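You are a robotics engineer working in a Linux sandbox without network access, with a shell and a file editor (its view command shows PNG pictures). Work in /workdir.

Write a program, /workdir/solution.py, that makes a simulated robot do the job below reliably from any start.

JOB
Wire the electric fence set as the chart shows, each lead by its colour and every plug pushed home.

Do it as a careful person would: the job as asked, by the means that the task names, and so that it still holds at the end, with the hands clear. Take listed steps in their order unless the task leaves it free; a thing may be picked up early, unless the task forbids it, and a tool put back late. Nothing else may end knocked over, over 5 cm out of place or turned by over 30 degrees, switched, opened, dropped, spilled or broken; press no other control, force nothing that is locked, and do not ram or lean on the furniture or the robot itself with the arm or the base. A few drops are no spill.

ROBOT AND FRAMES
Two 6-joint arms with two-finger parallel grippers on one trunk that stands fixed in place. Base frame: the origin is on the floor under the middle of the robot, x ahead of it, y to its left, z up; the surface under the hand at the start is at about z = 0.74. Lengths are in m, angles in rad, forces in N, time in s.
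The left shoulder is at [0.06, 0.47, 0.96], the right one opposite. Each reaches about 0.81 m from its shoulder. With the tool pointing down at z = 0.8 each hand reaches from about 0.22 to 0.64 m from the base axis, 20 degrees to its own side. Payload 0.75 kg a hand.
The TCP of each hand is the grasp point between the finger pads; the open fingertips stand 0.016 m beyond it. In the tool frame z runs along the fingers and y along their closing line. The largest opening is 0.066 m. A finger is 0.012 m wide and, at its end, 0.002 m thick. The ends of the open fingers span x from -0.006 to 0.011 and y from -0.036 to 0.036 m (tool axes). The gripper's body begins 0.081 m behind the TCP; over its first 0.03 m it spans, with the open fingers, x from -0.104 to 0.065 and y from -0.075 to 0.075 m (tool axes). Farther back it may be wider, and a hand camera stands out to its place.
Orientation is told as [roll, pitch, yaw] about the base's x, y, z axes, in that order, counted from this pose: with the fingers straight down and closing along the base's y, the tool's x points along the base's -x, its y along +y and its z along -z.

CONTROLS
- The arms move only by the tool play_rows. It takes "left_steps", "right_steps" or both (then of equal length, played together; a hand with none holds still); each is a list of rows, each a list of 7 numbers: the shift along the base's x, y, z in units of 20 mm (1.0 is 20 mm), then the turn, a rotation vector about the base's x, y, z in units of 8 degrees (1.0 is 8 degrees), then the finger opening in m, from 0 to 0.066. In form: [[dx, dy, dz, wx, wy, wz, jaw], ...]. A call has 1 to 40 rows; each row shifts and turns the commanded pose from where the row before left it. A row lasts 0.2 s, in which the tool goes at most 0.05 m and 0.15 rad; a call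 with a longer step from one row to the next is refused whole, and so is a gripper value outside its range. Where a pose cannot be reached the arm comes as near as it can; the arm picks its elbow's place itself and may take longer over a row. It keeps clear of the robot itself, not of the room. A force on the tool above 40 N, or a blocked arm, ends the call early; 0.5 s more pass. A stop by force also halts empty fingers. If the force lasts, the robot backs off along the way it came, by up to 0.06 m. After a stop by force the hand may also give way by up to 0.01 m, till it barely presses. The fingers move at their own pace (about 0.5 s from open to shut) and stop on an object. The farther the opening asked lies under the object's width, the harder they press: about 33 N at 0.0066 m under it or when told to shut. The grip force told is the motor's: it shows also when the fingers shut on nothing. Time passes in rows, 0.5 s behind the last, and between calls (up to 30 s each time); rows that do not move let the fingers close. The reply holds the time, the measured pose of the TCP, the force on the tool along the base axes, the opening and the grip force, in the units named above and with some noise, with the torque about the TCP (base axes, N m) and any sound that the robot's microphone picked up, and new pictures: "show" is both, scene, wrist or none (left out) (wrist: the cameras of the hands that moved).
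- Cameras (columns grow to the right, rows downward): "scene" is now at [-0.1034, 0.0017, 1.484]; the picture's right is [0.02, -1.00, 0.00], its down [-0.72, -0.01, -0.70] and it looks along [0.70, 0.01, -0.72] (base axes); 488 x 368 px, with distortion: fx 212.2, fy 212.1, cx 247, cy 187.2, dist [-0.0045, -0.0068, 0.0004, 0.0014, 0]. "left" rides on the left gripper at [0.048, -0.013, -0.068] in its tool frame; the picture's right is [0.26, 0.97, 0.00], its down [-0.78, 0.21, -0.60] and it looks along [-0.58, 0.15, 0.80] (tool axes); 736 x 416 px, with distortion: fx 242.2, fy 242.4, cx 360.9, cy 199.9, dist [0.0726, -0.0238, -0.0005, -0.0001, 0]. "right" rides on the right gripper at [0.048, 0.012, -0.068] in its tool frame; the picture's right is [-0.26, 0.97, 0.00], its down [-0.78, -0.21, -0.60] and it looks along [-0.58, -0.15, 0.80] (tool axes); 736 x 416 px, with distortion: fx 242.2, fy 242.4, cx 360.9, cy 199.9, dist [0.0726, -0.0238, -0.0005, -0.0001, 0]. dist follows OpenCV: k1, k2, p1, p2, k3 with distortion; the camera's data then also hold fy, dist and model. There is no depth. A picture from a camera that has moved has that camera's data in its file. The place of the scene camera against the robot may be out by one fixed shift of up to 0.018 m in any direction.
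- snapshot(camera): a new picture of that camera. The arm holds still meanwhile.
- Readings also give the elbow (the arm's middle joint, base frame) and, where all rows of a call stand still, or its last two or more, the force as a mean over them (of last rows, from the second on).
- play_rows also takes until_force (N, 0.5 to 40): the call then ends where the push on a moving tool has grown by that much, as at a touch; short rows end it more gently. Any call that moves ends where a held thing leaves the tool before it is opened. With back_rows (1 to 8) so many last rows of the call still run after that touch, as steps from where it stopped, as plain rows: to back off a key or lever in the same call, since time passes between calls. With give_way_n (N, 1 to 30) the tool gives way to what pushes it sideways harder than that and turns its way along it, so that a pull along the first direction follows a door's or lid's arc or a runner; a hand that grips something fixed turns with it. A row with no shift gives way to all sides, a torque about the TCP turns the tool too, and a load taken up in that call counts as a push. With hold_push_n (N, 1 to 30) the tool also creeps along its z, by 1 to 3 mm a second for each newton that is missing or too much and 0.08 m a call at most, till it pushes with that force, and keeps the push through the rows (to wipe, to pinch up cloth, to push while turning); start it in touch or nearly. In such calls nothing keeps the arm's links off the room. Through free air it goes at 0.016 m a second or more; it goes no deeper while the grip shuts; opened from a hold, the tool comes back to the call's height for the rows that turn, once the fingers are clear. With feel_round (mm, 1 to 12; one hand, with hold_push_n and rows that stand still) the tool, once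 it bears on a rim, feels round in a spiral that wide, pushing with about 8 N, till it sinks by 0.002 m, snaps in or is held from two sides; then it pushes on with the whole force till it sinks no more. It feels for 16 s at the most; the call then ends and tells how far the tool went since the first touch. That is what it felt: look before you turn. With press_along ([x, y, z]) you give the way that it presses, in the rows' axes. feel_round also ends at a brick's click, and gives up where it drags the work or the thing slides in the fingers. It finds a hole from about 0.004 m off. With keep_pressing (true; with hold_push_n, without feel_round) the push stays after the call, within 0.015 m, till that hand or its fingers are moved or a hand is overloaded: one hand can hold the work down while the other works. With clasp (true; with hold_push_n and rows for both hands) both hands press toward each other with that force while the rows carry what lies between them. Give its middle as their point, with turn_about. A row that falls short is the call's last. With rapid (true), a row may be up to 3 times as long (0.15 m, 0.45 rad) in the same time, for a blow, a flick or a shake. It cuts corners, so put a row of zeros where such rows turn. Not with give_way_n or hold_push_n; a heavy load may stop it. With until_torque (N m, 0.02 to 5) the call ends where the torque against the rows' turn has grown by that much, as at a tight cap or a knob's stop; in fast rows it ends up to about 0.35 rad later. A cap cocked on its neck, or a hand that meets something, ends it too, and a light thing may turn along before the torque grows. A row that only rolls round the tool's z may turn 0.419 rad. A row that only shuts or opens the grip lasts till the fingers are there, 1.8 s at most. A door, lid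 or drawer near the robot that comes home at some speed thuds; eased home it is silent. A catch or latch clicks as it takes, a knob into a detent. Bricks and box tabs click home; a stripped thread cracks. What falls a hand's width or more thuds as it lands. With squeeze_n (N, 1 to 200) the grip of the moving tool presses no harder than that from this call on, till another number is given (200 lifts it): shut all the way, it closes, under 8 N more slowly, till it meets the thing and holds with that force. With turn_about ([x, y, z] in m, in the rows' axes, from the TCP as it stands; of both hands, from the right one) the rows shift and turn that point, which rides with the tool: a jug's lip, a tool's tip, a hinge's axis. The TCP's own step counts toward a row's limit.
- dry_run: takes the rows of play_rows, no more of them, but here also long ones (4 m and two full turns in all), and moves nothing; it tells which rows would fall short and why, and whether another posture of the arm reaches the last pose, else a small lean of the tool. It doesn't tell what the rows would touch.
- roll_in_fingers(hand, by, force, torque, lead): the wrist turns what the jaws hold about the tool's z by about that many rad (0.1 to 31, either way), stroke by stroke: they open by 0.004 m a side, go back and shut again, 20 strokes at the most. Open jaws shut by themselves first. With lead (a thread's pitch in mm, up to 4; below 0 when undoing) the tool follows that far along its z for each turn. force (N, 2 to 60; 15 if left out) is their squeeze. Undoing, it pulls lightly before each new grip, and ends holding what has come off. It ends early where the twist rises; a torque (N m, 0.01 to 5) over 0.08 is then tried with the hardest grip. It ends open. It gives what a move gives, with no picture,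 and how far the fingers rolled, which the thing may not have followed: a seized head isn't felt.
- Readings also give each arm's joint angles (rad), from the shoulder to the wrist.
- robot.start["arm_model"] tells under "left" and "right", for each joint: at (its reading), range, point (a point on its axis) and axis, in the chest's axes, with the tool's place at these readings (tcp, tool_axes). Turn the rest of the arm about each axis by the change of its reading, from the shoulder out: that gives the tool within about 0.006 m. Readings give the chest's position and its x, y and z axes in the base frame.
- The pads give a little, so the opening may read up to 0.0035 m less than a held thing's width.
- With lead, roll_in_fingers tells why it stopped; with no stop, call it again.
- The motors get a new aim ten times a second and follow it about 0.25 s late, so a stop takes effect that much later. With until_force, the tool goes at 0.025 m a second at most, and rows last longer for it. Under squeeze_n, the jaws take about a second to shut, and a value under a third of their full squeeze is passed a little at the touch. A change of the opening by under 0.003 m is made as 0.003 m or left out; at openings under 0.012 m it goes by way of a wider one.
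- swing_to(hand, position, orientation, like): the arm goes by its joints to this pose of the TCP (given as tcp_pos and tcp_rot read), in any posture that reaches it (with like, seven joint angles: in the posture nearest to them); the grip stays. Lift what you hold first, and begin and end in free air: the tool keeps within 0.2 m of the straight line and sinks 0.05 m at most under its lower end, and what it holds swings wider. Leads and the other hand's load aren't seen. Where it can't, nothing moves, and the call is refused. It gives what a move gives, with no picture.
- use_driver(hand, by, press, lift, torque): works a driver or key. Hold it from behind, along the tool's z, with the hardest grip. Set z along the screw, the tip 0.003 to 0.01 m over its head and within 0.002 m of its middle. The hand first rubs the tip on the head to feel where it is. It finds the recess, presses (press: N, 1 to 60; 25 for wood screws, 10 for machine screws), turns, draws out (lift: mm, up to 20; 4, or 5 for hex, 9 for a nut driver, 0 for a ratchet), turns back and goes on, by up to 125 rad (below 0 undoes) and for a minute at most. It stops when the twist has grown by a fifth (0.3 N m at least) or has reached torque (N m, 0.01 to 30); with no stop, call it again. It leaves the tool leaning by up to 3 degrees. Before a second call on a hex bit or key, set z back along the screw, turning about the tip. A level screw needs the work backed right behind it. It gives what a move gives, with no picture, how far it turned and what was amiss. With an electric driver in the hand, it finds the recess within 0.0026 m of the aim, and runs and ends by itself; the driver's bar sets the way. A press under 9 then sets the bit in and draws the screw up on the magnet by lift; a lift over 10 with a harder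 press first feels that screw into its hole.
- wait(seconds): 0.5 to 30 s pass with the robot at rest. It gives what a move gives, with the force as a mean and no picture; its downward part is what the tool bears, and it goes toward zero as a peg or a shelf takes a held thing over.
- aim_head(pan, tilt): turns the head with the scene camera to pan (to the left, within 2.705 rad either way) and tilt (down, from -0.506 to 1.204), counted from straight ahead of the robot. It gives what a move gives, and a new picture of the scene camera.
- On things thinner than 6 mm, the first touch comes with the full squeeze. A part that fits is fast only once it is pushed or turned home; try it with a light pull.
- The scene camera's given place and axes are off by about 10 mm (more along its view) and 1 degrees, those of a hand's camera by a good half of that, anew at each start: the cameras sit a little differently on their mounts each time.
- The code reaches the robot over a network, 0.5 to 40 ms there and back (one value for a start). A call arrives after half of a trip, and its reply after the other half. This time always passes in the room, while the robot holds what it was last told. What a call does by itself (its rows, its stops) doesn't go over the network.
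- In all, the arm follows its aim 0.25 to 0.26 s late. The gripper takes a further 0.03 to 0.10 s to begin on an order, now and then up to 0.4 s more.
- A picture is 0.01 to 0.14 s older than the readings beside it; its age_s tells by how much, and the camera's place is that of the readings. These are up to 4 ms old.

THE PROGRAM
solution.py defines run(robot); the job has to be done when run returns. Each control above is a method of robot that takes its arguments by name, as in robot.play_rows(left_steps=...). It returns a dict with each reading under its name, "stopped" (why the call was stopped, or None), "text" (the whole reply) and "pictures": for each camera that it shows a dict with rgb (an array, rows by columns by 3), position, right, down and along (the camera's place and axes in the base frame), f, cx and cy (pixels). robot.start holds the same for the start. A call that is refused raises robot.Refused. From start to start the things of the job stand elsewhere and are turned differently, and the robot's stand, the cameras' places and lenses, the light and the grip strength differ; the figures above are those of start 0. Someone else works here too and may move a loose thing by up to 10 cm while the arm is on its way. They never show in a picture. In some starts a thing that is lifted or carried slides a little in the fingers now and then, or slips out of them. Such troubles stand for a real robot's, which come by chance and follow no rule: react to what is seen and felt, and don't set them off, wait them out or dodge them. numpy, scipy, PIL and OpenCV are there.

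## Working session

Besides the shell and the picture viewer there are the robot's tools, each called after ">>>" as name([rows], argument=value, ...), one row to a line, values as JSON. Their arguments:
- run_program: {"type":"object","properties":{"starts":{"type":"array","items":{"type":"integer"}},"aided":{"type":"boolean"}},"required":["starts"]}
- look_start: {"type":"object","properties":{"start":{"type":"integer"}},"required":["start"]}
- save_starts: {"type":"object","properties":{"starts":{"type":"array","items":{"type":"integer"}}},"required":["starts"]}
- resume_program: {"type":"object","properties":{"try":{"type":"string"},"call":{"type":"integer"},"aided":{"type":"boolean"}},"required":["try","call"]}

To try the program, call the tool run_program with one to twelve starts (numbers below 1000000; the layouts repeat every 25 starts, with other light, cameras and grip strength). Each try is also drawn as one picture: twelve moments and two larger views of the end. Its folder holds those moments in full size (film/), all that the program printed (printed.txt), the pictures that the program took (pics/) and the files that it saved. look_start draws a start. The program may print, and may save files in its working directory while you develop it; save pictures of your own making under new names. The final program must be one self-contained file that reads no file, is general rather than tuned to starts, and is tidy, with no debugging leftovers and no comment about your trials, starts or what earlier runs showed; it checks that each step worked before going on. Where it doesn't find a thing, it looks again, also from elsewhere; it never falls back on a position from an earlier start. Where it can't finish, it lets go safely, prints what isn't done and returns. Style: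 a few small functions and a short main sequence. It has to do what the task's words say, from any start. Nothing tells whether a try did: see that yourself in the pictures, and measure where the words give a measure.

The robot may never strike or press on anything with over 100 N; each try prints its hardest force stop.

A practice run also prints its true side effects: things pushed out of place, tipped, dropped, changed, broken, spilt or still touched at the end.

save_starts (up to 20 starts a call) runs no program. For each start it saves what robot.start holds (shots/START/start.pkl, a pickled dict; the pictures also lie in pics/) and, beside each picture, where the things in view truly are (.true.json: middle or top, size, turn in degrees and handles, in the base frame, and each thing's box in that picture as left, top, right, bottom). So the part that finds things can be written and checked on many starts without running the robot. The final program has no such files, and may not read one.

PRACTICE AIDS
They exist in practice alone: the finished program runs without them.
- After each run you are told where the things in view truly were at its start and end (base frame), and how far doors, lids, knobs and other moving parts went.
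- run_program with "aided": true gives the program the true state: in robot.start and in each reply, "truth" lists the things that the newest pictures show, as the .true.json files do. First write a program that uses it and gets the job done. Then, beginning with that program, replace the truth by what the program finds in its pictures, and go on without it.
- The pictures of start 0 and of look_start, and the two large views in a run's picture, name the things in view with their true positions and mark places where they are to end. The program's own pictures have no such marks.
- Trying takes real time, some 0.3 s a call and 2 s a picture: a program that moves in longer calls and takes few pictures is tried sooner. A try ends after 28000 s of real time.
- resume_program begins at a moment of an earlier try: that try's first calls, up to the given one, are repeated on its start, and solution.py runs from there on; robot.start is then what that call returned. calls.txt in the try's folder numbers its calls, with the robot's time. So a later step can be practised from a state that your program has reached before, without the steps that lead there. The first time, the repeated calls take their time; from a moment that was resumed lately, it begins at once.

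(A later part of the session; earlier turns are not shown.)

```bash
cd /workdir; for s in 0 3 7 18; do echo == $s; cat runs/017_start$s/log.txt | cut -c1-230; done
```

```text
== 0
21|44 survey right [503.8 -92.0 -1.7] mount [-6.5 1.1 -0.6] err [18 4 1 -59 -56 -70]
42|92 survey left [496.2 -83.5 12.6] mount [-0.4 -3.9 -6.4] err [-4 -3 -0 -29 48 -3]
53|131 yellow (-156 25 6) (-167 117 3)
61|143   picked l (-167 117 3) tilt 30 w 0.0118
76|164    battery CHARGE held [-1.1 -0.7 13.2] 30.0 touch -1.3 [-2.4 -3.8]
83|172    MISS 2:1.0 4:1.7 6:2.1 8:2.1 [-1.2 -0.2][-0.3 -0.0]
90|180    MISS 2:0.5 4:0.8 6:0.4 8:1.1 [-0.4 0.3][0.5 0.1]
100|190    push True 2:2.7 4:5.0 6:8.6 8:9.8 0:9.7 [0.4 -2.1][-0.1 -1.2]
113|215 yellow (-168 108 -72)
123|237   picked l (-168 108 -72) tilt 30 w 0.0118
141|264    panel OUT held [-2.5 -1.0 12.9] 31.1 touch 2.9 [0.9 -5.4]
148|272    MISS 2:-3.4 4:-2.8 6:-3.2 8:-2.6 [-2.6 -5.5][-3.2 -8.1]
155|280    MISS 2:-3.0 4:-3.2 6:-2.4 8:-2.7 [-2.0 -4.2][-2.4 -7.2]
162|287    MISS 2:-1.5 4:-2.1 6:-1.7 8:-1.6 [-0.6 -0.2][-0.4 -0.8]
179|313    panel OUT held [-2.1 -0.9 12.6] 30.8 touch -0.2 [-4.0 -5.9]
190|325    MISS 2:0.5 4:1.0 6:0.8 8:0.3 [-1.3 -0.3][-0.7 -0.9]
197|332    MISS 2:0.6 4:0.6 6:0.8 8:0.5 [-1.0 -1.2][-1.0 -1.5]
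206|342    MISS 2:-0.3 4:-0.0 6:0.0 8:0.2 [-2.3 -3.0][-3.6 -6.3]
yellow lead: the pin did not find the socket
214|358 yellow (-86 353 -21)
214|358   DETOUR l grip [2 0 13] [  0.   0. 180.] to (-100 367 0)
222|376   picked l (-86 353 -21) tilt 0 w 0.0169
230|392 yellow (-101 348 -18)
yellow lead: a pose is out of reach
237|408 yellow (-101 348 -19)
245|429   picked l (-101 348 -19) tilt 35 w 0.0169
yellow lead: the plug is not square in the fingers
260|454 yellow (-126 348 18)
268|469   picked l (-126 348 18) tilt 30 w 0.0118
284|493    panel OUT held [-1.2 -1.2 10.7] 29.7 touch 0.9 [-1.2 -2.3]
293|503    MISS 2:1.1 4:1.4 6:1.6 8:1.6 [-0.7 -1.3][0.4 -2.2]
300|511    MISS 2:0.7 4:0.5 6:0.8 8:0.5 [0.3 -0.7][0.6 -1.6]
312|524    push True 2:2.1 4:2.4 6:4.4 8:5.0 8:4.9 10:5.3 12:6.8 14:9.6 0:8.6 [0.3 -1.5][0.6 -3.4]
317|533 black (-195 314 19) (-165 225 18)
325|545   picked l (-165 225 18) tilt 30 w 0.0118
341|568    battery LOAD held [-3.3 -0.8 12.7] 30.9 touch 0.4 [-1.7 -2.8]
349|576    MISS 2:0.6 4:0.8 6:1.4 8:1.4 [-0.9 -1.8][-0.4 -0.9]
357|585    MISS 2:0.5 4:0.2 6:0.6 8:0.2 [-1.4 -1.1][-1.7 -2.6]
368|597    push True 2:1.5 4:2.1 6:3.9 8:5.4 8:5.3 10:7.9 12:9.6 0:9.8 [-1.2 -1.9][0.2 -1.6]
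373|605 black (-178 311 81)
381|620   picked l (-178 311 81) tilt 30 w 0.0118
398|647    energizer POWER held [-6.5 -0.6 12.1] 30.5 touch -0.5 [-4.9 -3.3]
407|657    MISS 2:1.2 4:1.2 6:1.0 8:1.3 [-0.2 -1.5][-0.7 -0.2]
418|669    MISS 2:0.2 4:-0.3 6:0.7 8:0.7 [-1.8 -2.5][-3.9 -4.5]
431|684    push True 2:1.9 4:4.0 6:5.2 8:7.7 8:9.6 0:9.4 [-0.4 -2.0][-0.3 -2.7]
440|703 red (-129 -57 51) (-53 -155 33)
448|729   picked r (-129 -57 51) tilt 35 w 0.0118
463|755    energizer FENCE held [0.2 1.0 15.1] 36.9 touch 2.9 [1.5 -1.4]
473|765    push True 2:4.2 4:6.8 6:8.5 8:9.6 8:10.9 10:13.8 0:14.1 [-0.7 -0.9][-1.2 -0.2]
486|786 red (-104 -159 -32)
494|801   picked r (-104 -159 -32) tilt 30 w 0.0118
510|823    arrester IN held [-4.4 0.4 13.9] 30.4 touch 1.2 [2.6 -3.3]
518|832    push True 2:4.2 4:7.9 6:9.2 8:12.9 0:12.4 [0.3 -1.6][0.3 -0.9]
523|841 blue (-68 -18 1) (-68 -113 -1)
531|856   picked r (-68 -113 -1) tilt 30 w 0.0118
550|883    arrester OUT held [-2.8 0.4 14.5] 30.9 touch 1.4 [1.7 -4.3]
562|897    push True 2:3.7 4:7.0 6:8.6 8:9.6 8:10.4 10:11.4 12:14.6 0:14.1 [0.3 -1.1][0.3 -0.9]
567|907 blue (-92 -78 42)
575|921   picked r (-92 -78 42) tilt 25 w 0.0118
591|944    tester FENCE held [-2.9 0.8 14.5] 26.8 touch 3.4 [0.8 -3.0]
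601|955    push True 2:0.2 4:1.1 6:0.8 8:7.5 8:9.8 10:13.6 0:13.5 [-0.2 -1.2][-0.4 -0.2]
610|975 green (-122 -214 -10) (-76 148 -7)
618|987   picked l (-76 148 -7) tilt 30 w 0.0118
green lead: a pose is out of reach
634|1015 green (-122 -215 -10) (-79 150 -7)
644|1038   picked l (-79 150 -7) tilt 30 w 0.0118
green lead: a pose is out of reach
662|1069 green (-122 -215 -10) (-79 147 -12)
672|1091   picked l (-79 147 -12) tilt 30 w 0.0118
green lead: a pose is out of reach
703|1155 green (-122 -214 -10)
711|1173   picked r (-122 -214 -10) tilt 30 w 0.0118
727|1200    tester GROUND held [-7.0 0.4 14.0] 31.1 touch 2.5 [0.1 -3.8]
737|1211    push True 2:3.7 4:6.7 6:7.9 8:9.6 8:9.8 10:12.2 0:12.3 [-0.2 -1.1][0.5 -0.7]
745|1229 green (-90 127 52)
753|1243   picked r (-90 127 52) tilt 30 w 0.0118
769|1264    energizer GROUND held [0.7 0.7 14.8] 30.0 touch 2.2 [3.6 -2.1]
776|1272    MISS 2:0.7 4:0.9 6:0.8 8:0.7 [1.4 0.1][2.0 -0.6]
785|1282    MISS 2:-0.9 4:-0.5 6:-0.3 8:-0.0 [2.6 -3.6][5.5 -5.0]
795|1293    push True 2:3.2 4:4.6 6:8.0 8:10.3 8:10.6 10:13.7 0:13.4 [0.3 -1.0][-0.4 -1.7]
812|1333 real 2098 s
== 3
21|43 survey right [544.8 63.7 5.4] mount [9.3 4.9 -3.4] err [-24 -4 -3 76 12 31]
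41|89 survey left [547.5 60.6 1.2] mount [-0.5 -5.0 4.8] err [-9 -2 4 24 -20 31]
43|99 yellow (-114 216 28) (-71 132 26)
51|112   picked l (-114 216 28) tilt 30 w 0.012
67|134    battery CHARGE held [-2.4 -0.3 13.0] 29.7 touch 3.1 [0.1 -8.0]
77|145    push True 2:-0.2 4:-0.3 6:0.0 8:3.8 8:7.1 0:6.8 [0.2 -1.0][0.2 -1.4]
82|152 yellow (-102 137 -32)
90|165   picked l (-102 137 -32) tilt 25 w 0.012
107|186    panel OUT held [-1.0 -0.3 13.3] 24.8 touch 2.1 [0.2 -6.5]
116|195    MISS 2:-0.6 4:-0.3 6:-0.3 8:0.3 [-0.8 -1.3][-1.0 -1.9]
128|208    *   force on the tool passed its limit at 40 N 
135|216    * snap  force on the tool passed its limit at 40 N 
136|217    push True 2:0.3 4:-0.0 6:0.4 8:4.4 8:4.7 10:5.4 12:6.9 0:8.0 8:11.5 10:12.9 0:14.2 [-0.7 0.2][-0.4 5.3]
141|226 black (-195 273 -37) (-138 347 -35)
151|253   picked l (-195 273 -37) tilt 30 w 0.012
166|280    battery LOAD held [-4.9 -0.6 11.4] 29.7 touch 1.3 [-2.6 -4.4]
174|288    MISS 2:1.4 4:1.6 6:2.2 8:2.2 [-0.4 -2.2][-0.8 -1.7]
195|310    *   force on the tool passed its limit at 40 N 
206|321    *   force on the tool passed its limit at 40 N 
215|330    *   force on the tool passed its limit at 40 N 
223|338    push False 2:1.4 4:0.7 6:2.0 8:5.3 8:6.3 10:7.1 12:6.9 14:7.0 16:8.8 0:8.8 8:10.4 10:11.1 12:11.6 14:12.3 0:12.7 8:12.0 10:12.0 12:12.1 14:13.0 16:14.1 18:16.4 0:17.1 8:16.3 10:16.6 12:17.2 14:18.5 0:17.9 -2:16.4 -4:15.
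black lead: the plug would not go home
230|351 black (-138 307 50) (-84 143 0)
238|367   picked l (-84 143 0) tilt 30 w 0.012
254|389    battery LOAD held [-3.2 -0.2 14.5] 30.3 touch 1.1 [-0.8 -5.3]
265|401    MISS 2:0.8 4:1.2 6:1.7 8:1.6 [-0.4 -1.7][-0.5 -2.0]
276|413    MISS 2:0.3 4:0.7 6:1.1 8:0.8 [-2.2 0.6][-1.8 -1.5]
287|424    push True 2:1.6 4:3.5 6:4.5 8:6.1 8:6.9 10:9.2 0:8.9 [-0.3 -2.9][0.4 -3.3]
292|432 black (-138 303 57)
300|446   picked l (-138 303 57) tilt 30 w 0.012
316|469    energizer POWER held [-2.3 0.1 13.9] 29.9 touch -0.6 [-2.5 -3.5]
326|479    MISS 2:1.7 4:1.4 6:1.6 8:1.3 [-1.9 -0.4][-2.5 -1.6]
333|487    MISS 2:0.4 4:0.9 6:1.4 8:1.6 [0.2 -1.2][-0.7 0.1]
344|498    push True 2:1.8 4:2.2 6:2.4 8:5.2 8:6.4 10:9.3 0:9.3 [-1.3 -3.0][-0.1 -3.3]
353|518 red (-123 -178 13) (-144 -89 14)
361|532   picked r (-123 -178 13) tilt 30 w 0.012
377|554    arrester IN held [-2.3 0.2 14.8] 30.4 touch 0.4 [3.0 -4.4]
388|565    push True 2:3.8 4:4.4 6:7.3 8:8.4 8:8.8 10:9.9 12:13.1 0:13.6 [-0.6 -0.9][-0.6 -2.2]
393|572 red (-130 -61 48)
401|586   picked r (-130 -61 48) tilt 30 w 0.012
417|609    energizer FENCE held [-2.8 0.2 13.9] 30.1 touch 0.9 [1.9 -3.3]
430|624    *   force on the tool passed its limit at 40 N 
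437|631    push True 2:0.8 4:4.9 6:7.7 8:9.1 8:9.8 10:9.8 0:9.8 8:15.4 10:17.7 0:17.9 [0.2 -2.6][-0.6 9.3]
441|637 blue (-59 -136 4) (-66 -41 7)
449|650   picked r (-59 -136 4) tilt 30 w 0.012
468|674    arrester OUT held [-1.6 0.1 15.4] 30.6 touch 0.1 [2.8 -3.4]
478|684    push True 2:6.9 4:9.7 6:11.8 8:14.8 0:14.1 [-0.5 -1.1][-0.4 -1.5]
483|693 blue (-87 -78 41)
493|709   picked r (-87 -78 41) tilt 30 w 0.012
510|732    tester FENCE held [-3.4 0.1 14.7] 30.9 touch -2.0 [4.5 -4.8]
517|740    MISS 2:-0.3 4:-0.2 6:-0.3 8:0.5 [2.0 -4.8][2.9 -7.7]
526|750    MISS 2:-0.1 4:-0.0 6:0.2 8:-0.1 [0.3 -4.1][0.2 -6.4]
539|763    push True 2:3.7 4:5.7 6:7.2 8:7.0 8:7.7 10:9.7 12:10.0 14:12.5 0:13.2 [-0.1 -0.5][-0.1 -2.4]
548|781 green (-69 -314 -4) (-75 54 9)
556|794   picked l (-75 54 9) tilt 30 w 0.012
574|818    energizer GROUND held [-1.9 -0.6 13.0] 29.8 touch 2.1 [-1.1 -0.2]
588|834    push True 2:2.6 4:4.4 6:6.1 8:9.4 8:10.8 10:13.6 0:14.0 [0.4 -0.7][0.6 -0.3]
592|839    *   force on the tool passed its limit at 40 N 
594|842    *   force on the tool passed its limit at 40 N 
598|854 green (-71 -314 1)
607|868   picked r (-71 -314 1) tilt 30 w 0.012
609|873    *   force on the tool passed its limit at 40 N 
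green lead: stopped in row 12 (right hand): the force on the tool passed its limit at 40 N (the readings are from after the stop); the commanded pose is now the measured one
618|888 green (-113 -338 3)
626|905   picked r (-113 -338 3) tilt 30 w 0.012
641|927    tester GROUND held [3.6 0.4 15.6] 30.5 touch 0.7 [1.4 -5.8]
653|940    *   force on the tool passed its limit at 40 N 
659|947    *   force on the tool passed its limit at 43 N 
664|952    *   force on the tool passed its limit at 40 N 
669|958    *   force on the tool passed its limit at 40 N 
677|966    push False 2:1.2 4:1.3 6:5.6 8:6.8 8:6.6 10:7.1 12:7.2 14:8.1 0:8.6 8:12.6 0:11.7 0:12.5 0:12.4 -2:11.1 -4:9.4 -6:1.0 -8:-9.9 [0.3 -2.3][24.9 -5.7]
green lead: the plug would not go home
684|980 green (-85 -363 5)
692|997   picked r (-85 -363 5) tilt 30 w 0.012
709|1022    tester GROUND held [-6.3 0.2 13.9] 30.6 touch 1.1 [1.4 -4.4]
720|1034    push True 2:4.2 4:7.5 6:9.8 8:11.7 8:11.6 10:14.4 0:14.1 [0.4 -1.2][-0.0 -0.8]
737|1068 real 1955 s
== 7
22|41 survey right [548.8 106.9 -3.3] mount [3.4 -0.4 1.8] err [13 6 -3 -50 -5 -56]
42|86 survey left [538.9 113.8 10.0] mount [2.2 -4.7 -3.5] err [-8 1 2 -10 56 -66]
44|96 yellow (-99 189 -29) (-146 108 -30)
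44|96   DETOUR l grip [-3 0 13] [  0. -15.   0.] to (-100 230 0)
52|110   picked l (-99 189 -29) tilt 15 w 0.0118
62|126 yellow (-102 231 -7) (-145 109 -31)
71|148   picked l (-102 231 -7) tilt 35 w 0.0118
90|180    battery CHARGE held [-3.1 -0.1 13.0] 34.9 touch 0.8 [0.2 -2.5]
97|190    MISS 2:1.5 4:1.8 6:2.0 8:2.5 [-0.5 -0.8][-0.5 -0.9]
104|198    MISS 2:-0.0 4:1.2 6:0.6 8:1.2 [-0.5 -1.3][0.4 -0.8]
120|216    push True 2:2.4 4:2.9 6:2.8 8:4.9 8:5.1 10:7.6 12:8.8 14:10.4 0:9.7 [0.2 -3.8][-0.0 -3.5]
125|227 yellow (-146 118 -60)
134|249   picked l (-146 118 -60) tilt 30 w 0.0118
149|274    panel OUT held [5.8 0.1 13.1] 28.9 touch 3.8 [0.0 -6.9]
158|284    MISS 2:-3.2 4:-3.7 6:-3.1 8:-2.5 [-0.1 -4.0][0.3 -7.5]
165|292    MISS 2:-3.3 4:-3.4 6:-2.8 8:-2.3 [0.3 -6.2][-0.6 -10.2]
176|304    *   force on the tool passed its limit at 40 N 
181|309    *   force on the tool passed its limit at 44 N 
187|315    *   force on the tool passed its limit at 48 N 
192|320    *   force on the tool passed its limit at 40 N 
197|325    push False 2:1.7 4:2.2 6:2.3 8:3.2 8:3.9 10:4.3 12:4.5 0:3.8 8:4.1 10:4.5 12:5.0 0:3.9 8:4.8 10:4.8 12:4.5 14:4.9 0:4.4 8:4.0 10:4.5 12:5.4 0:3.7 -2:3.7 -4:3.5 -6:0.7 -8:-3.2 [-1.1 -1.8][2.2 0.6]
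yellow lead: the plug would not go home
204|344 yellow (-87 368 59)
214|365   picked l (-87 368 59) tilt 30 w 0.0118
229|390    panel OUT held [-7.7 -0.1 12.2] 30.1 touch 3.8 [-0.5 -7.0]
237|399    MISS 2:-1.9 4:-0.4 6:0.1 8:1.6 [-0.7 -6.7][-1.2 -13.6]
258|422    *   force on the tool passed its limit at 47 N 
265|430    *   force on the tool passed its limit at 44 N 
272|438    *   force on the tool passed its limit at 40 N 
279|446    push False 2:1.8 4:1.7 6:2.8 8:3.9 8:4.9 10:5.8 12:8.7 14:10.8 16:13.6 0:14.7 8:16.8 10:17.1 12:17.7 14:18.6 0:17.5 8:17.9 10:18.4 0:16.0 8:18.3 10:18.1 0:16.5 -2:9.0 -4:3.0 -6:-4.3 [-1.2 -2.6][-16.1 -31.8]
yellow lead: the plug would not go home
284|456 yellow (-72 378 30)
292|476   picked l (-72 378 30) tilt 30 w 0.0121
311|507    panel OUT held [-8.4 -1.4 10.8] 33.2 touch 9.4 [1.4 1.0]
325|523    *   force on the tool passed its limit at 49 N 
326|524    push True 2:2.2 4:1.9 6:2.4 8:3.2 8:3.6 10:4.6 12:9.1 14:11.3 0:11.2 [0.5 -0.4][-0.0 -3.0]
335|540 black (-49 256 2) (-22 327 159)
344|560   picked l (-49 256 2) tilt 35 w 0.0118
360|588    battery LOAD held [-1.0 -0.3 15.0] 37.2 touch 3.5 [-0.9 -0.1]
369|598    MISS 2:-2.1 4:-2.0 6:-1.8 8:-2.0 [-2.6 -4.1][-1.8 -8.5]
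379|609    MISS 2:-1.5 4:-1.7 6:-1.7 8:-1.9 [-4.2 -4.2][-5.2 -6.2]
388|619    MISS 2:-1.8 4:-1.7 6:-1.3 8:-1.4 [-4.1 -6.9][-5.1 -9.7]
404|647    battery LOAD held [-1.2 -0.4 15.0] 37.7 touch 1.9 [0.7 -8.4]
412|656    MISS 2:0.1 4:-0.3 6:-0.1 8:-0.3 [-1.1 -7.5][0.8 -15.3]
419|665    MISS 2:-0.2 4:-0.2 6:0.5 8:1.2 [0.5 -5.8][2.3 -8.7]
430|677    MISS 2:0.9 4:1.5 6:0.8 8:0.8 [0.7 -6.1][0.3 -10.5]
black lead: the pin did not find the socket
444|706 black (-116 296 26) (-79 171 10)
452|725   picked l (-79 171 10) tilt 30 w 0.0118
471|752    battery LOAD held [-4.5 -0.5 12.7] 30.9 touch 2.6 [-0.9 -1.4]
482|764    MISS 2:1.0 4:1.2 6:1.1 8:1.2 [0.2 -0.6][0.3 -1.4]
498|782    push True 2:0.6 4:1.1 6:1.4 8:5.0 8:6.5 10:8.3 12:8.9 14:10.1 0:9.5 [-1.0 0.7][0.2 0.1]
503|790 black (-112 300 43)
512|806   picked l (-112 300 43) tilt 30 w 0.0118
527|829    energizer POWER held [0.1 -0.0 12.9] 29.5 touch 3.6 [0.2 -7.2]
534|837    MISS 2:-2.1 4:-1.9 6:-2.1 8:-1.8 [-2.2 -7.0][-2.9 -9.6]
543|847    MISS 2:-1.8 4:-1.6 6:-1.6 8:-1.5 [-2.5 -5.5][-5.5 -11.7]
555|860    push True 2:0.1 4:1.8 6:4.3 8:5.8 8:7.2 0:7.4 [-1.5 -1.4][-0.9 -0.6]
562|871 red (-108 -51 -12) (-132 -143 -13)
570|886   picked l (-108 -51 -12) tilt 30 w 0.0118
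586|908    energizer FENCE held [-2.0 -0.7 13.8] 30.4 touch 1.2 [-0.6 -5.9]
599|922    *   force on the tool passed its limit at 40 N 
605|929    push True 2:4.7 4:7.8 6:8.9 8:9.5 8:9.6 10:9.8 0:9.3 8:16.8 0:16.1 [0.1 -2.6][-0.4 6.0]
610|936 red (-116 -170 -42)
621|962   picked r (-116 -170 -42) tilt 30 w 0.0118
640|987    arrester IN held [-4.2 0.5 14.0] 31.0 touch 1.6 [2.3 -5.5]
652|1001    push True 2:3.6 4:5.2 6:8.3 8:9.5 8:11.5 10:13.4 0:13.1 [0.7 -0.8][0.3 -1.2]
661|1022 blue (-67 -108 4) (-79 -10 3)
672|1045   picked r (-67 -108 4) tilt 30 w 0.0118
687|1065    arrester OUT held [-2.9 0.7 14.1] 30.6 touch 1.7 [3.3 -3.7]
699|1078    push True 2:4.2 4:7.4 6:9.9 8:14.6 0:14.3 [-0.2 -0.9][-0.3 -0.8]
712|1105 blue (-98 -65 48)
722|1127   picked r (-98 -65 48) tilt 30 w 0.0118
724|1131    *   force on the tool passed its limit at 40 N 
blue lead: stopped in row 10 (right hand): the force on the tool passed its limit at 40 N (the readings are from after the stop); the commanded pose is now the measured one
735|1149 blue (-67 -131 16)
743|1162   picked r (-67 -131 16) tilt 30 w 0.0118
762|1188    tester FENCE held [-0.0 0.9 14.5] 32.5 touch 3.0 [0.8 -4.7]
774|1200    push True 2:3.3 4:3.9 6:6.5 8:8.7 8:9.3 10:11.4 12:14.0 0:12.9 [-0.0 0.5][-0.4 -0.9]
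801|1264 green (-60 -309 18) (-180 42 20)
811|1279   picked l (-180 42 20) tilt 30 w 0.0118
828|1303    energizer GROUND held [-2.6 -0.4 13.2] 29.9 touch 0.8 [0.1 -0.2]
839|1315    push True 2:3.2 4:6.0 6:7.7 8:9.2 8:12.3 10:14.1 0:14.4 [0.0 0.1][0.5 -0.1]
846|1331 green (-60 -309 18)
green lead: the plug is not where it was
852|1341 green (-55 -307 14)
860|1356   picked r (-55 -307 14) tilt 30 w 0.0112
875|1377    tester GROUND held [19.1 3.0 15.3] 33.6 touch -2.1 [1.9 -2.8]
882|1385    MISS 2:-0.3 4:-0.3 6:-0.1 8:0.3 [2.2 -1.2][2.5 -2.2]
893|1398    MISS 2:-0.1 4:-0.1 6:0.1 8:0.2 [1.9 -2.3][2.0 -3.3]
903|1408    MISS 2:-0.3 4:0.3 6:0.2 8:0.2 [3.1 -4.4][3.1 -5.8]
919|1433    tester GROUND held [19.2 2.9 15.1] 33.4 touch -2.2 [4.1 -3.7]
929|1444    MISS 2:0.0 4:-0.1 6:0.3 8:0.1 [1.5 -3.0][2.7 -3.9]
931|1447    *   the held thing left the tool
green lead: stopped in row 3 (right hand): the held thing left the tool; the commanded pose is now the measured one
936|1455 green (-38 -388 9)
944|1471   picked r (-38 -388 9) tilt 30 w 0.0118
961|1494    tester GROUND held [-7.1 0.6 14.0] 30.9 touch 2.7 [2.4 -3.1]
972|1507    push True 2:5.7 4:8.8 6:13.8 8:14.3 0:14.5 [-0.6 -1.2][0.3 -0.8]
989|1542 real 2610 s
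== 18
21|43 survey right [437.2 12.1 0.3] mount [-4.6 -4.3 6.7] err [-15 -1 6 51 31 32]
41|90 survey left [442.0 7.5 -7.4] mount [8.9 -0.0 -16.3] err [-8 -3 0 48 -6 -39]
43|101 yellow (-111 106 -16) (-100 206 -11)
51|117   picked l (-100 206 -11) tilt 30 w 0.0119
69|143    battery CHARGE held [-2.8 -0.5 12.8] 29.9 touch 1.3 [0.7 -2.4]
76|151    MISS 2:1.6 4:1.8 6:1.5 8:1.5 [0.8 -0.9][0.8 -1.4]
84|159    MISS 2:0.9 4:0.7 6:1.0 8:0.8 [-0.9 -0.4][-0.7 -0.6]
93|169    push True 2:2.3 4:4.5 6:5.9 8:9.6 0:9.5 [-0.1 -1.9][0.6 -2.5]
98|178 yellow (-116 121 -48)
98|178   DETOUR l grip [-3 0 13] [  0. -15.   0.] to (-100 171 -0)
106|191   picked l (-116 121 -48) tilt 15 w 0.0119
114|205 yellow (-95 163 -14)
122|221   picked l (-95 163 -14) tilt 30 w 0.0119
138|246    panel OUT held [4.5 -0.6 13.5] 30.0 touch 2.6 [1.0 -6.0]
145|255    MISS 2:0.1 4:-0.1 6:0.4 8:0.4 [-1.3 -1.8][-0.8 -4.4]
155|266    MISS 2:1.5 4:0.9 6:1.5 8:1.4 [0.5 -1.4][0.8 -1.6]
176|288    *   force on the tool passed its limit at 41 N 
189|301    *   force on the tool passed its limit at 44 N 
yellow lead: stopped in row 1 (left hand): the force on the tool passed its limit at 44 N (the readings are from after the stop); the commanded pose is now the measured one
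196|323 yellow (-88 359 24)
206|344   picked l (-88 359 24) tilt 30 w 0.0119
225|374    panel OUT held [-11.8 0.4 11.0] 29.6 touch 7.3 [-0.3 2.4]
238|389    push True 2:3.1 4:4.1 6:4.5 8:4.5 8:4.6 10:7.8 12:8.7 14:10.9 16:12.8 0:12.9 [-0.3 -2.8][-0.6 -6.4]
243|399 black (-88 276 -40) (-121 341 40)
253|426   picked l (-88 276 -40) tilt 35 w 0.0119
270|459    battery LOAD held [-0.9 -0.7 13.0] 35.3 touch 2.5 [-3.4 -1.9]
279|469    MISS 2:0.4 4:0.1 6:0.6 8:0.1 [-1.2 -1.3][-1.6 -1.9]
286|477    MISS 2:0.6 4:1.1 6:1.2 8:1.2 [-0.7 -0.1][-0.7 0.7]
296|488    push True 2:1.6 4:3.9 6:4.8 8:8.5 0:9.0 [-0.6 -2.2][0.5 -2.0]
301|499 black (-85 205 -45)
301|499   DETOUR l grip [-3 0 15] [ 20. -15.  -3.] to (-100 89 -0)
black lead: the fingers missed the plug
315|522 black (-78 205 -44)
315|522   DETOUR l grip [2 0 15] [ 20. -15.  -3.] to (-100 89 -0)
325|538   picked l (-78 205 -44) tilt 25 w 0.0119
333|555 black (-101 115 -39)
341|577   picked l (-101 115 -39) tilt 35 w 0.0119
356|602    energizer POWER held [-9.9 -0.6 12.0] 37.0 touch 3.2 [0.0 -2.0]
366|612    push True 2:1.7 4:4.4 6:5.2 8:7.5 8:8.5 0:8.9 [-0.7 -0.3][1.0 -0.2]
373|628 red (-102 -280 -9) (-88 -186 -8)
381|643   picked r (-88 -186 -8) tilt 30 w 0.0119
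400|667    arrester IN held [-2.3 0.4 14.5] 31.0 touch 1.6 [-0.0 -1.8]
411|679    MISS 2:-0.3 4:-0.0 6:-0.5 8:-0.5 [2.0 -1.0][1.5 -1.8]
436|706    *   force on the tool passed its limit at 40 N 
444|714    push True 2:2.0 4:3.2 6:6.4 8:7.9 8:7.8 10:7.8 12:7.8 14:7.8 16:8.0 0:7.8 8:8.5 10:9.1 12:9.3 14:9.1 16:9.3 18:9.9 20:10.1 0:10.0 8:10.5 10:11.0 12:13.8 0:14.3 [-0.4 -0.9][-0.4 3.4]
452|726 red (-115 -276 -42)
460|739   picked r (-115 -276 -42) tilt 30 w 0.0119
476|762    energizer FENCE held [-3.0 0.1 13.3] 29.8 touch 1.3 [2.0 -3.7]
484|771    push True 2:4.2 4:8.4 6:11.2 8:13.4 0:14.0 [0.2 -0.6][0.5 -0.8]
489|778 blue (-74 -41 8) (-60 -134 9)
497|793   picked r (-60 -134 9) tilt 30 w 0.0065
499|796    *   force on the tool passed its limit at 40 N 
blue lead: stopped in row 7 (right hand): the force on the tool passed its limit at 40 N (the readings are from after the stop); the commanded pose is now the measured one
506|808 blue (-74 -41 9) (-56 -139 7)
514|822   picked r (-56 -139 7) tilt 30 w 0.0119
530|844    arrester OUT held [-1.9 0.2 15.2] 30.6 touch 1.8 [1.1 -1.4]
539|854    MISS 2:-0.2 4:-0.1 6:0.3 8:0.5 [2.0 -4.5][1.7 -6.8]
550|866    MISS 2:0.3 4:0.4 6:0.3 8:-0.0 [-0.3 -1.8][-1.5 -5.1]
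563|879    push True 2:4.4 4:7.5 6:9.0 8:9.2 8:10.3 10:10.2 12:10.2 14:12.2 16:14.0 0:14.0 [-0.7 -1.1][0.4 -1.3]
572|895 blue (-86 -100 28)
580|909   picked r (-86 -100 28) tilt 30 w 0.0119
599|937    tester FENCE held [-0.6 0.3 13.9] 31.5 touch 1.4 [-2.6 -4.6]
613|952    push True 2:2.6 4:6.4 6:8.4 8:9.2 8:10.9 10:11.1 12:12.6 14:13.3 0:13.6 [-0.2 -2.5][-0.1 -2.1]
620|970 green (-75 -363 -3) (-53 10 1)
631|994   picked l (-53 10 1) tilt 30 w 0.0119
647|1015    energizer GROUND held [-3.1 -0.4 12.9] 30.1 touch 1.2 [-5.6 0.1]
656|1025    MISS 2:1.1 4:0.8 6:0.6 8:0.6 [-1.1 -0.9][-1.3 -2.0]
663|1032    MISS 2:1.4 4:1.1 6:1.4 8:1.4 [-0.4 0.4][-0.9 0.3]
671|1041    MISS 2:-0.0 4:0.4 6:-0.0 8:-0.3 [-3.9 -1.3][-6.8 -3.6]
687|1063    energizer GROUND held [-2.5 -0.3 12.7] 29.4 touch 1.1 [-2.2 -0.2]
700|1076    push True 2:3.7 4:7.2 6:8.1 8:9.1 8:11.3 10:13.9 0:14.1 [0.6 -1.0][0.9 -0.8]
707|1091 green (-75 -363 -3)
715|1109   picked r (-75 -363 -3) tilt 30 w 0.0119
734|1138    tester GROUND held [-2.1 0.3 13.9] 29.9 touch 1.5 [-0.4 -2.8]
755|1159    push True 2:3.2 4:3.6 6:4.9 8:7.1 8:8.3 10:8.4 12:9.6 14:10.0 16:10.3 0:10.8 8:10.5 10:10.9 12:12.8 0:12.5 [-0.0 -1.3][0.1 0.2]
772|1197 real 2168 s
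```

```bash
cd /workdir; for s in 0 13; do echo == $s; cat runs/019_start$s/log.txt | cut -c1-300; done; cat runs/017_start0/printed.txt | head -60
```

```text
== 0
21|44 survey right [503.1 -91.4 -2.5] mount [-6.5 1.1 -0.7] err [19 5 1 -57 -56 -69]
42|93 survey left [495.7 -83.3 11.3] mount [0.2 -3.7 -7.7] err [-3 -3 0 -30 47 -2]
48|113 yellow (-155 25 5) (-169 117 4)
59|137   picked l (-169 117 4) tilt 30 w 0.0118
78|165 energizer POWER held [-0.7 -1.0 12.2] 29.9 touch -2.9(-1.9,-2.6) -2.3(-0.4,-3.4) -2.2(-0.5,-3.1) -2.0(0.3,-3.0) -1.8(0.3,-2.3)
85|172    (0, 0) IN -0.4(0.1,-1.3) 1.5(0.9,-0.7) 2.9(1.6,0.3) 5.0(1.5,0.1)
92|179    (0, 2) IN -0.6(-0.0,-0.3) 2.0(2.2,0.5) 4.2(1.0,0.7)
102|190    (0, -2) IN -0.7(0.5,-3.9) -0.9(0.4,-3.7) 2.6(1.3,0.3) 4.2(1.6,0.0)
107|195    (1.5, 0) IN -0.8(2.2,-1.5) 1.6(2.0,-0.5) 3.2(1.7,-0.1)
115|204    (-1.5, 0) IN -0.4(-1.0,-2.7) -0.0(-1.1,-1.5) -0.1(-1.0,-2.2) -0.1(-1.3,-1.5) 3.2(1.5,0.8)
129|217    (3, 0) IN -0.3(4.8,-2.6) 0.2(2.7,1.2) 1.2(1.9,1.8) 1.4(1.5,1.7) 1.5(1.7,1.3) 1.6(1.6,1.3) 1.7(1.2,1.4) 3.3(1.4,0.2)
143|231    (-3, 0) -- -0.3(-2.8,-2.6) -0.4(-2.6,-2.0) -0.3(-2.9,-1.3) 0.3(-2.1,-2.4) 0.3(-2.0,-1.2) -0.1(-1.8,-1.5) 0.1(-2.2,-0.8) 0.1(-2.2,-0.8) 0.1(-2.3,-2.0) 0.1(-2.1,-2.0) 0.2(-2.4,-1.6)
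162|260 panel OUT held [-0.8 -1.0 12.3] 30.0 touch -1.1(-2.4,-2.7) -0.9(-3.1,1.3) -0.6(-1.4,0.9) -1.0(-1.4,0.8) -0.7(-1.4,1.0)
172|270    (0, 0) IN -0.3(-1.5,-0.6) 1.5(-0.4,0.4) 1.3(0.4,-0.0) 2.7(1.0,1.1) 2.4(-0.1,1.3) 3.0(1.2,1.2) 4.3(0.8,1.3)
185|282    (0, 2) IN -0.6(-0.6,0.7) 0.9(1.4,1.0) 1.4(1.7,1.4) 1.4(0.7,2.2) 1.0(0.9,2.4) 0.5(0.7,2.2) 1.1(0.6,2.8) 1.6(1.0,1.6) 3.7(1.0,1.2)
197|294    (0, -2) IN -0.5(0.5,-3.8) -0.2(0.8,-2.3) 0.6(1.0,-0.9) 0.4(0.8,-1.0) 1.5(1.0,0.3) 3.0(0.8,1.2)
205|302    (1.5, 0) IN 1.2(1.4,-0.2) 0.7(1.6,-0.3) 1.3(0.7,0.2) 3.1(1.2,1.6)
211|308    (-1.5, 0) IN 0.6(-1.7,0.4) 0.4(-2.2,0.2) 2.0(0.2,0.8) 3.6(0.4,1.8)
222|319    (3, 0) IN 0.0(2.6,-0.2) 0.5(2.5,0.2) 0.9(2.4,0.4) 1.4(1.3,1.6) 1.8(1.6,1.6) 1.5(1.9,1.4) 2.0(1.2,1.9) 2.2(1.0,1.5) 4.3(0.7,1.6)
233|330    (-3, 0) IN -0.0(-3.2,-0.2) 0.3(-1.8,0.3) 0.8(-1.2,0.5) 1.5(-0.4,1.1) 2.9(0.8,1.3) 2.9(-0.0,2.0) 4.5(0.8,2.0)
247|342   push True 4:3.1(0.6,2.2) F12 6:3.4(1.3,2.1) F7 8:4.0(0.8,2.4) F9 10:4.4(0.9,2.5) F11 12:5.3(0.6,3.8) F22 14:6.5(1.2,3.0) F22 16:8.7(1.3,2.6) F24
257|362 red (-129 -57 51) (-53 -155 32)
265|382   picked r (-129 -57 51) tilt 30 w 0.0118
282|405 energizer FENCE held [0.2 0.9 14.3] 30.7 touch 2.1(-0.2,-0.9) 2.3(0.5,-0.5) 2.5(0.2,-1.6) 2.6(-0.5,-1.9) 2.4(-0.5,-2.0)
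287|411    (0, 0) IN 0.8(1.4,0.3) 2.5(-1.0,-0.4) 3.6(-0.3,0.3)
300|422    (0, 2) IN 0.4(-0.3,1.5) 0.9(0.3,1.2) 0.9(0.3,1.2) 1.1(0.0,1.1) 0.4(0.4,1.0) 0.7(0.4,1.1) 1.4(-0.4,1.8) 2.2(-0.4,0.7) 2.9(-0.4,0.3) 5.3(-0.5,0.6)
309|431    (0, -2) IN 0.1(1.3,-2.4) -0.4(1.2,-3.7) -0.1(1.8,-3.2) 0.2(0.4,-2.5) 2.2(-0.6,0.0) 4.9(-0.4,1.0)
322|443    (1.5, 0) -- -0.2(1.1,-1.2) 0.5(2.1,-0.8) 0.3(2.6,-1.2) 0.3(2.6,-1.2) 0.2(2.2,-1.3) 0.3(1.4,-0.9) 0.3(1.4,-0.9) 0.7(1.9,-0.1) 0.3(2.4,-0.4) 0.5(1.9,-0.3) 0.4(3.0,-1.1)
332|452    (-1.5, 0) IN 0.6(-2.7,0.3) 1.2(-1.9,0.9) 1.6(-0.3,0.3) 1.8(-1.0,0.1) 1.9(-0.6,0.2) 1.9(-0.7,0.2) 1.9(-0.7,0.2) 3.4(-1.0,1.1)
345|464    (3, 0) -- 0.5(2.9,-0.4) 0.4(3.5,-1.1) 0.3(3.9,-1.2) -0.2(3.7,-1.3) 0.1(2.5,-0.4) 0.1(3.0,0.8) 0.4(2.6,0.7) 0.2(2.7,0.6) 0.2(3.9,-0.3) 0.7(4.6,-0.7) 0.4(4.3,-1.7)
357|475    (-3, 0) IN -0.3(-3.8,-0.6) 0.5(-3.8,-0.7) -0.1(-2.5,-0.6) 0.4(-3.3,-0.8) -0.2(-3.1,-0.9) 0.1(-3.7,1.8) 0.7(-4.1,2.0) 1.0(-3.7,1.9) 2.8(-0.7,1.0) 4.4(-0.0,0.7)
376|491    *   force on the tool passed its limit at 40 N 
376|491   push False 4:3.3(-0.8,0.7) F6 6:3.2(-1.1,0.7) F10 8:3.7(-0.5,0.9) F11 10:4.3(0.1,0.6) F21 12:7.1(-0.6,1.5) F16 14:7.6(0.2,0.8) F37 16:8.0(0.6,1.4) F34 18:8.0(1.5,1.5) F36 20:8.8(1.5,0.5) F39
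379|495 real 883 s
== 13
22|46 survey right [552.4 11.7 0.7] mount [-3.8 -1.9 -0.0] err [-12 -1 -3 36 -37 65]
42|94 survey left [548.2 14.0 7.5] mount [2.8 0.8 -0.0] err [-3 -5 -3 -9 13 -22]
44|106 yellow (-135 99 -16) (-166 11 -19)
52|120   picked l (-135 99 -16) tilt 30 w 0.012
71|144 energizer POWER held [-3.0 -0.2 12.7] 29.5 touch 0.9(-0.7,-1.2) 0.8(-1.0,-0.3) 0.7(-0.3,-1.8) 1.1(-0.1,-2.1) 1.6(0.8,-2.3)
84|156    (0, 0) IN -0.1(-0.5,-0.7) -0.3(-0.6,-0.9) 0.8(0.5,-0.3) 2.3(0.1,1.4) 2.8(-0.3,1.6) 2.4(-0.0,1.3) 3.1(-0.4,2.2)
96|167    (0, 2) IN -0.1(0.9,0.8) 0.6(0.2,2.0) 0.6(0.3,2.0) 1.2(-0.3,1.7) 1.9(0.6,1.6) 1.4(-0.1,2.3) 2.1(0.8,1.4) 2.7(-0.2,1.1) 4.1(0.1,1.3)
109|178    (0, -2) -- -1.0(-1.4,-2.3) -0.2(-0.6,-2.3) -0.6(-1.2,-2.6) -0.9(-0.4,-2.8) -0.7(-0.5,-1.5) -1.1(0.1,-2.7) -0.6(-0.4,-1.8) -0.8(-0.1,-2.4) -0.8(-0.1,-2.4) -0.6(0.0,-2.2) -0.6(0.2,-2.8)
115|184    (1.5, 0) IN 0.3(0.5,0.9) 1.1(1.0,1.4) 1.9(1.1,1.4) 3.5(0.3,1.4)
123|192    (-1.5, 0) IN -0.7(-3.1,-1.2) -0.1(-1.5,-0.7) 1.0(-0.2,0.3) 4.1(-0.3,0.7)
137|206    (3, 0) IN -0.8(2.8,-1.9) -0.9(2.6,-2.0) -0.8(1.9,-0.8) -0.4(3.0,-1.7) 0.7(1.6,2.3) 0.6(1.0,1.8) 2.5(0.1,1.6) 3.5(-0.4,1.0)
145|214    (-3, 0) IN -0.2(-2.9,-0.7) -1.2(-3.7,-0.5) -0.4(-2.7,-0.9) -0.4(-2.7,-0.9) -0.3(-2.7,-0.4) 3.1(0.5,1.1)
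164|241 panel OUT held [-4.6 -0.5 14.2] 30.6 touch 1.8(-1.3,-0.5) 2.1(-0.9,-0.3) 2.6(1.0,-0.4) 2.6(1.1,-0.4) 2.8(0.8,-0.2)
176|252    (0, 0) IN 0.3(-1.5,-0.6) 0.5(-0.9,-0.6) 1.4(-0.1,-0.1) 2.3(0.3,1.5) 2.5(0.4,1.7) 2.7(-0.1,2.0) 4.1(-0.5,2.8)
187|262    (0, 2) IN -0.2(-0.8,0.9) 0.7(-0.0,1.4) 2.2(0.5,2.4) 3.0(-0.2,3.0) 2.9(0.1,3.0) 2.7(0.6,2.8) 2.5(0.1,2.8) 3.6(0.3,2.6)
203|277    (0, -2) -- -0.4(1.2,-3.4) -0.3(0.5,-3.2) -0.1(0.5,-3.2) -0.1(0.7,-2.9) -0.2(0.6,-2.9) -0.1(0.2,-2.1) 0.1(0.1,-1.9) -0.4(0.9,-2.2) -0.2(0.1,-2.2) -0.2(0.3,-3.3) 0.7(-0.0,-3.4)
215|289    (1.5, 0) IN 0.0(0.8,-0.5) 0.2(0.9,-0.4) 0.2(0.2,-0.5) 0.2(0.1,-0.4) 2.8(0.2,2.6) 2.9(-0.2,2.8) 4.3(-0.2,2.8)
224|298    (-1.5, 0) IN 0.0(-1.8,0.0) 0.5(-2.4,0.4) 1.0(-1.5,0.6) 0.4(-1.9,0.2) 0.7(-1.2,0.4) 3.1(0.0,3.0)
235|309    (3, 0) IN 0.2(3.1,0.3) -0.4(3.0,-0.7) 0.1(3.4,-0.5) 0.3(2.8,0.3) 0.0(2.6,0.3) 0.5(2.4,0.7) 1.8(1.3,1.4) 3.9(0.4,2.0)
248|321    (-3, 0) -- 0.3(-2.1,-0.1) 0.3(-2.0,-0.3) -0.2(-2.4,-0.7) -0.0(-2.5,-0.7) -0.1(-2.2,-0.1) 0.4(-2.6,0.5) 0.1(-2.7,0.3) 0.5(-2.9,0.6) 0.5(-2.7,0.4) -0.0(-2.3,-1.5) 1.1(-2.2,-0.5)
266|336    * snap  force on the tool passed its limit at 40 N 
266|336   push True 4:3.4(-0.3,2.1) F9 6:3.4(-0.2,2.2) F5 8:3.8(0.3,2.4) F9 10:4.4(-0.1,2.6) F14 12:4.7(0.0,3.0) F21 14:5.4(0.1,2.6) F23 16:5.6(0.1,2.8) F28 18:6.8(-0.4,3.7) F31 20:8.3(-0.3,2.8) F37
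274|353 red (-108 -81 2) (-102 -169 -0)
282|367   picked r (-102 -169 -0) tilt 30 w 0.012
299|390 energizer FENCE held [-0.8 0.6 14.3] 31.3 touch 0.8(1.0,-0.6) 0.9(-1.4,-3.1) 1.3(-2.0,-3.1) 1.1(-1.9,-3.2) 1.2(-1.7,-3.0)
306|397    (0, 0) IN -0.4(0.1,-0.9) 2.2(-1.2,-0.3) 3.5(-1.0,-0.9)
321|412    (0, 2) IN -0.6(-0.4,1.1) -0.2(-0.3,1.6) 0.4(-0.8,0.9) 0.4(-0.7,0.9) 0.4(-0.7,0.9) 0.4(-0.7,0.9) 0.5(-0.6,1.5) 1.6(-0.9,-0.6) 3.7(-0.8,-0.6)
332|423    (0, -2) IN -0.0(-0.6,-3.5) 0.2(0.9,-3.3) -0.1(1.2,-4.6) -0.7(0.2,-4.8) -0.4(0.2,-2.9) 1.1(-0.7,-1.3) 4.3(-1.0,-0.4)
342|433    (1.5, 0) IN -0.3(1.6,-1.7) 0.0(1.0,-1.6) 0.3(1.3,-1.4) 3.8(-1.2,0.6)
359|451    (-1.5, 0) -- -0.3(-3.0,-2.9) 0.3(-4.2,-3.0) 0.3(-3.1,-2.5) 0.0(-2.9,-2.7) -0.4(-3.2,-3.4) 0.5(-3.7,-2.4) 0.5(-3.7,-2.4) 0.7(-3.4,-2.0) 0.5(-3.7,-3.3) 0.5(-3.7,-3.3) 0.5(-3.7,-3.3)
375|466    (3, 0) -- 0.3(3.6,0.3) 0.2(3.8,-0.9) 0.5(3.6,-1.1) -0.0(4.0,-1.1) 0.5(3.0,0.4) 0.6(3.1,0.7) 0.6(3.0,0.5) 0.4(2.7,-0.8) 0.6(2.7,-0.2) 0.6(2.7,-0.2) 0.2(3.8,-0.9)
383|474    (-3, 0) IN 0.3(-2.3,-0.2) 0.9(-1.9,-0.2) 0.7(-1.6,-0.3) 2.1(-1.1,1.0) 3.0(-0.5,1.2)
396|485    *   force on the tool passed its limit at 40 N 
396|485   push False 4:5.8(-0.1,0.5) F19 6:6.3(0.4,0.8) F8 8:8.2(-0.0,0.0) F20 10:9.1(0.1,0.2) F25 12:9.7(0.6,0.5) F37 14:9.7(0.9,-0.2) F39
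399|488 real 965 s
wired 10
```

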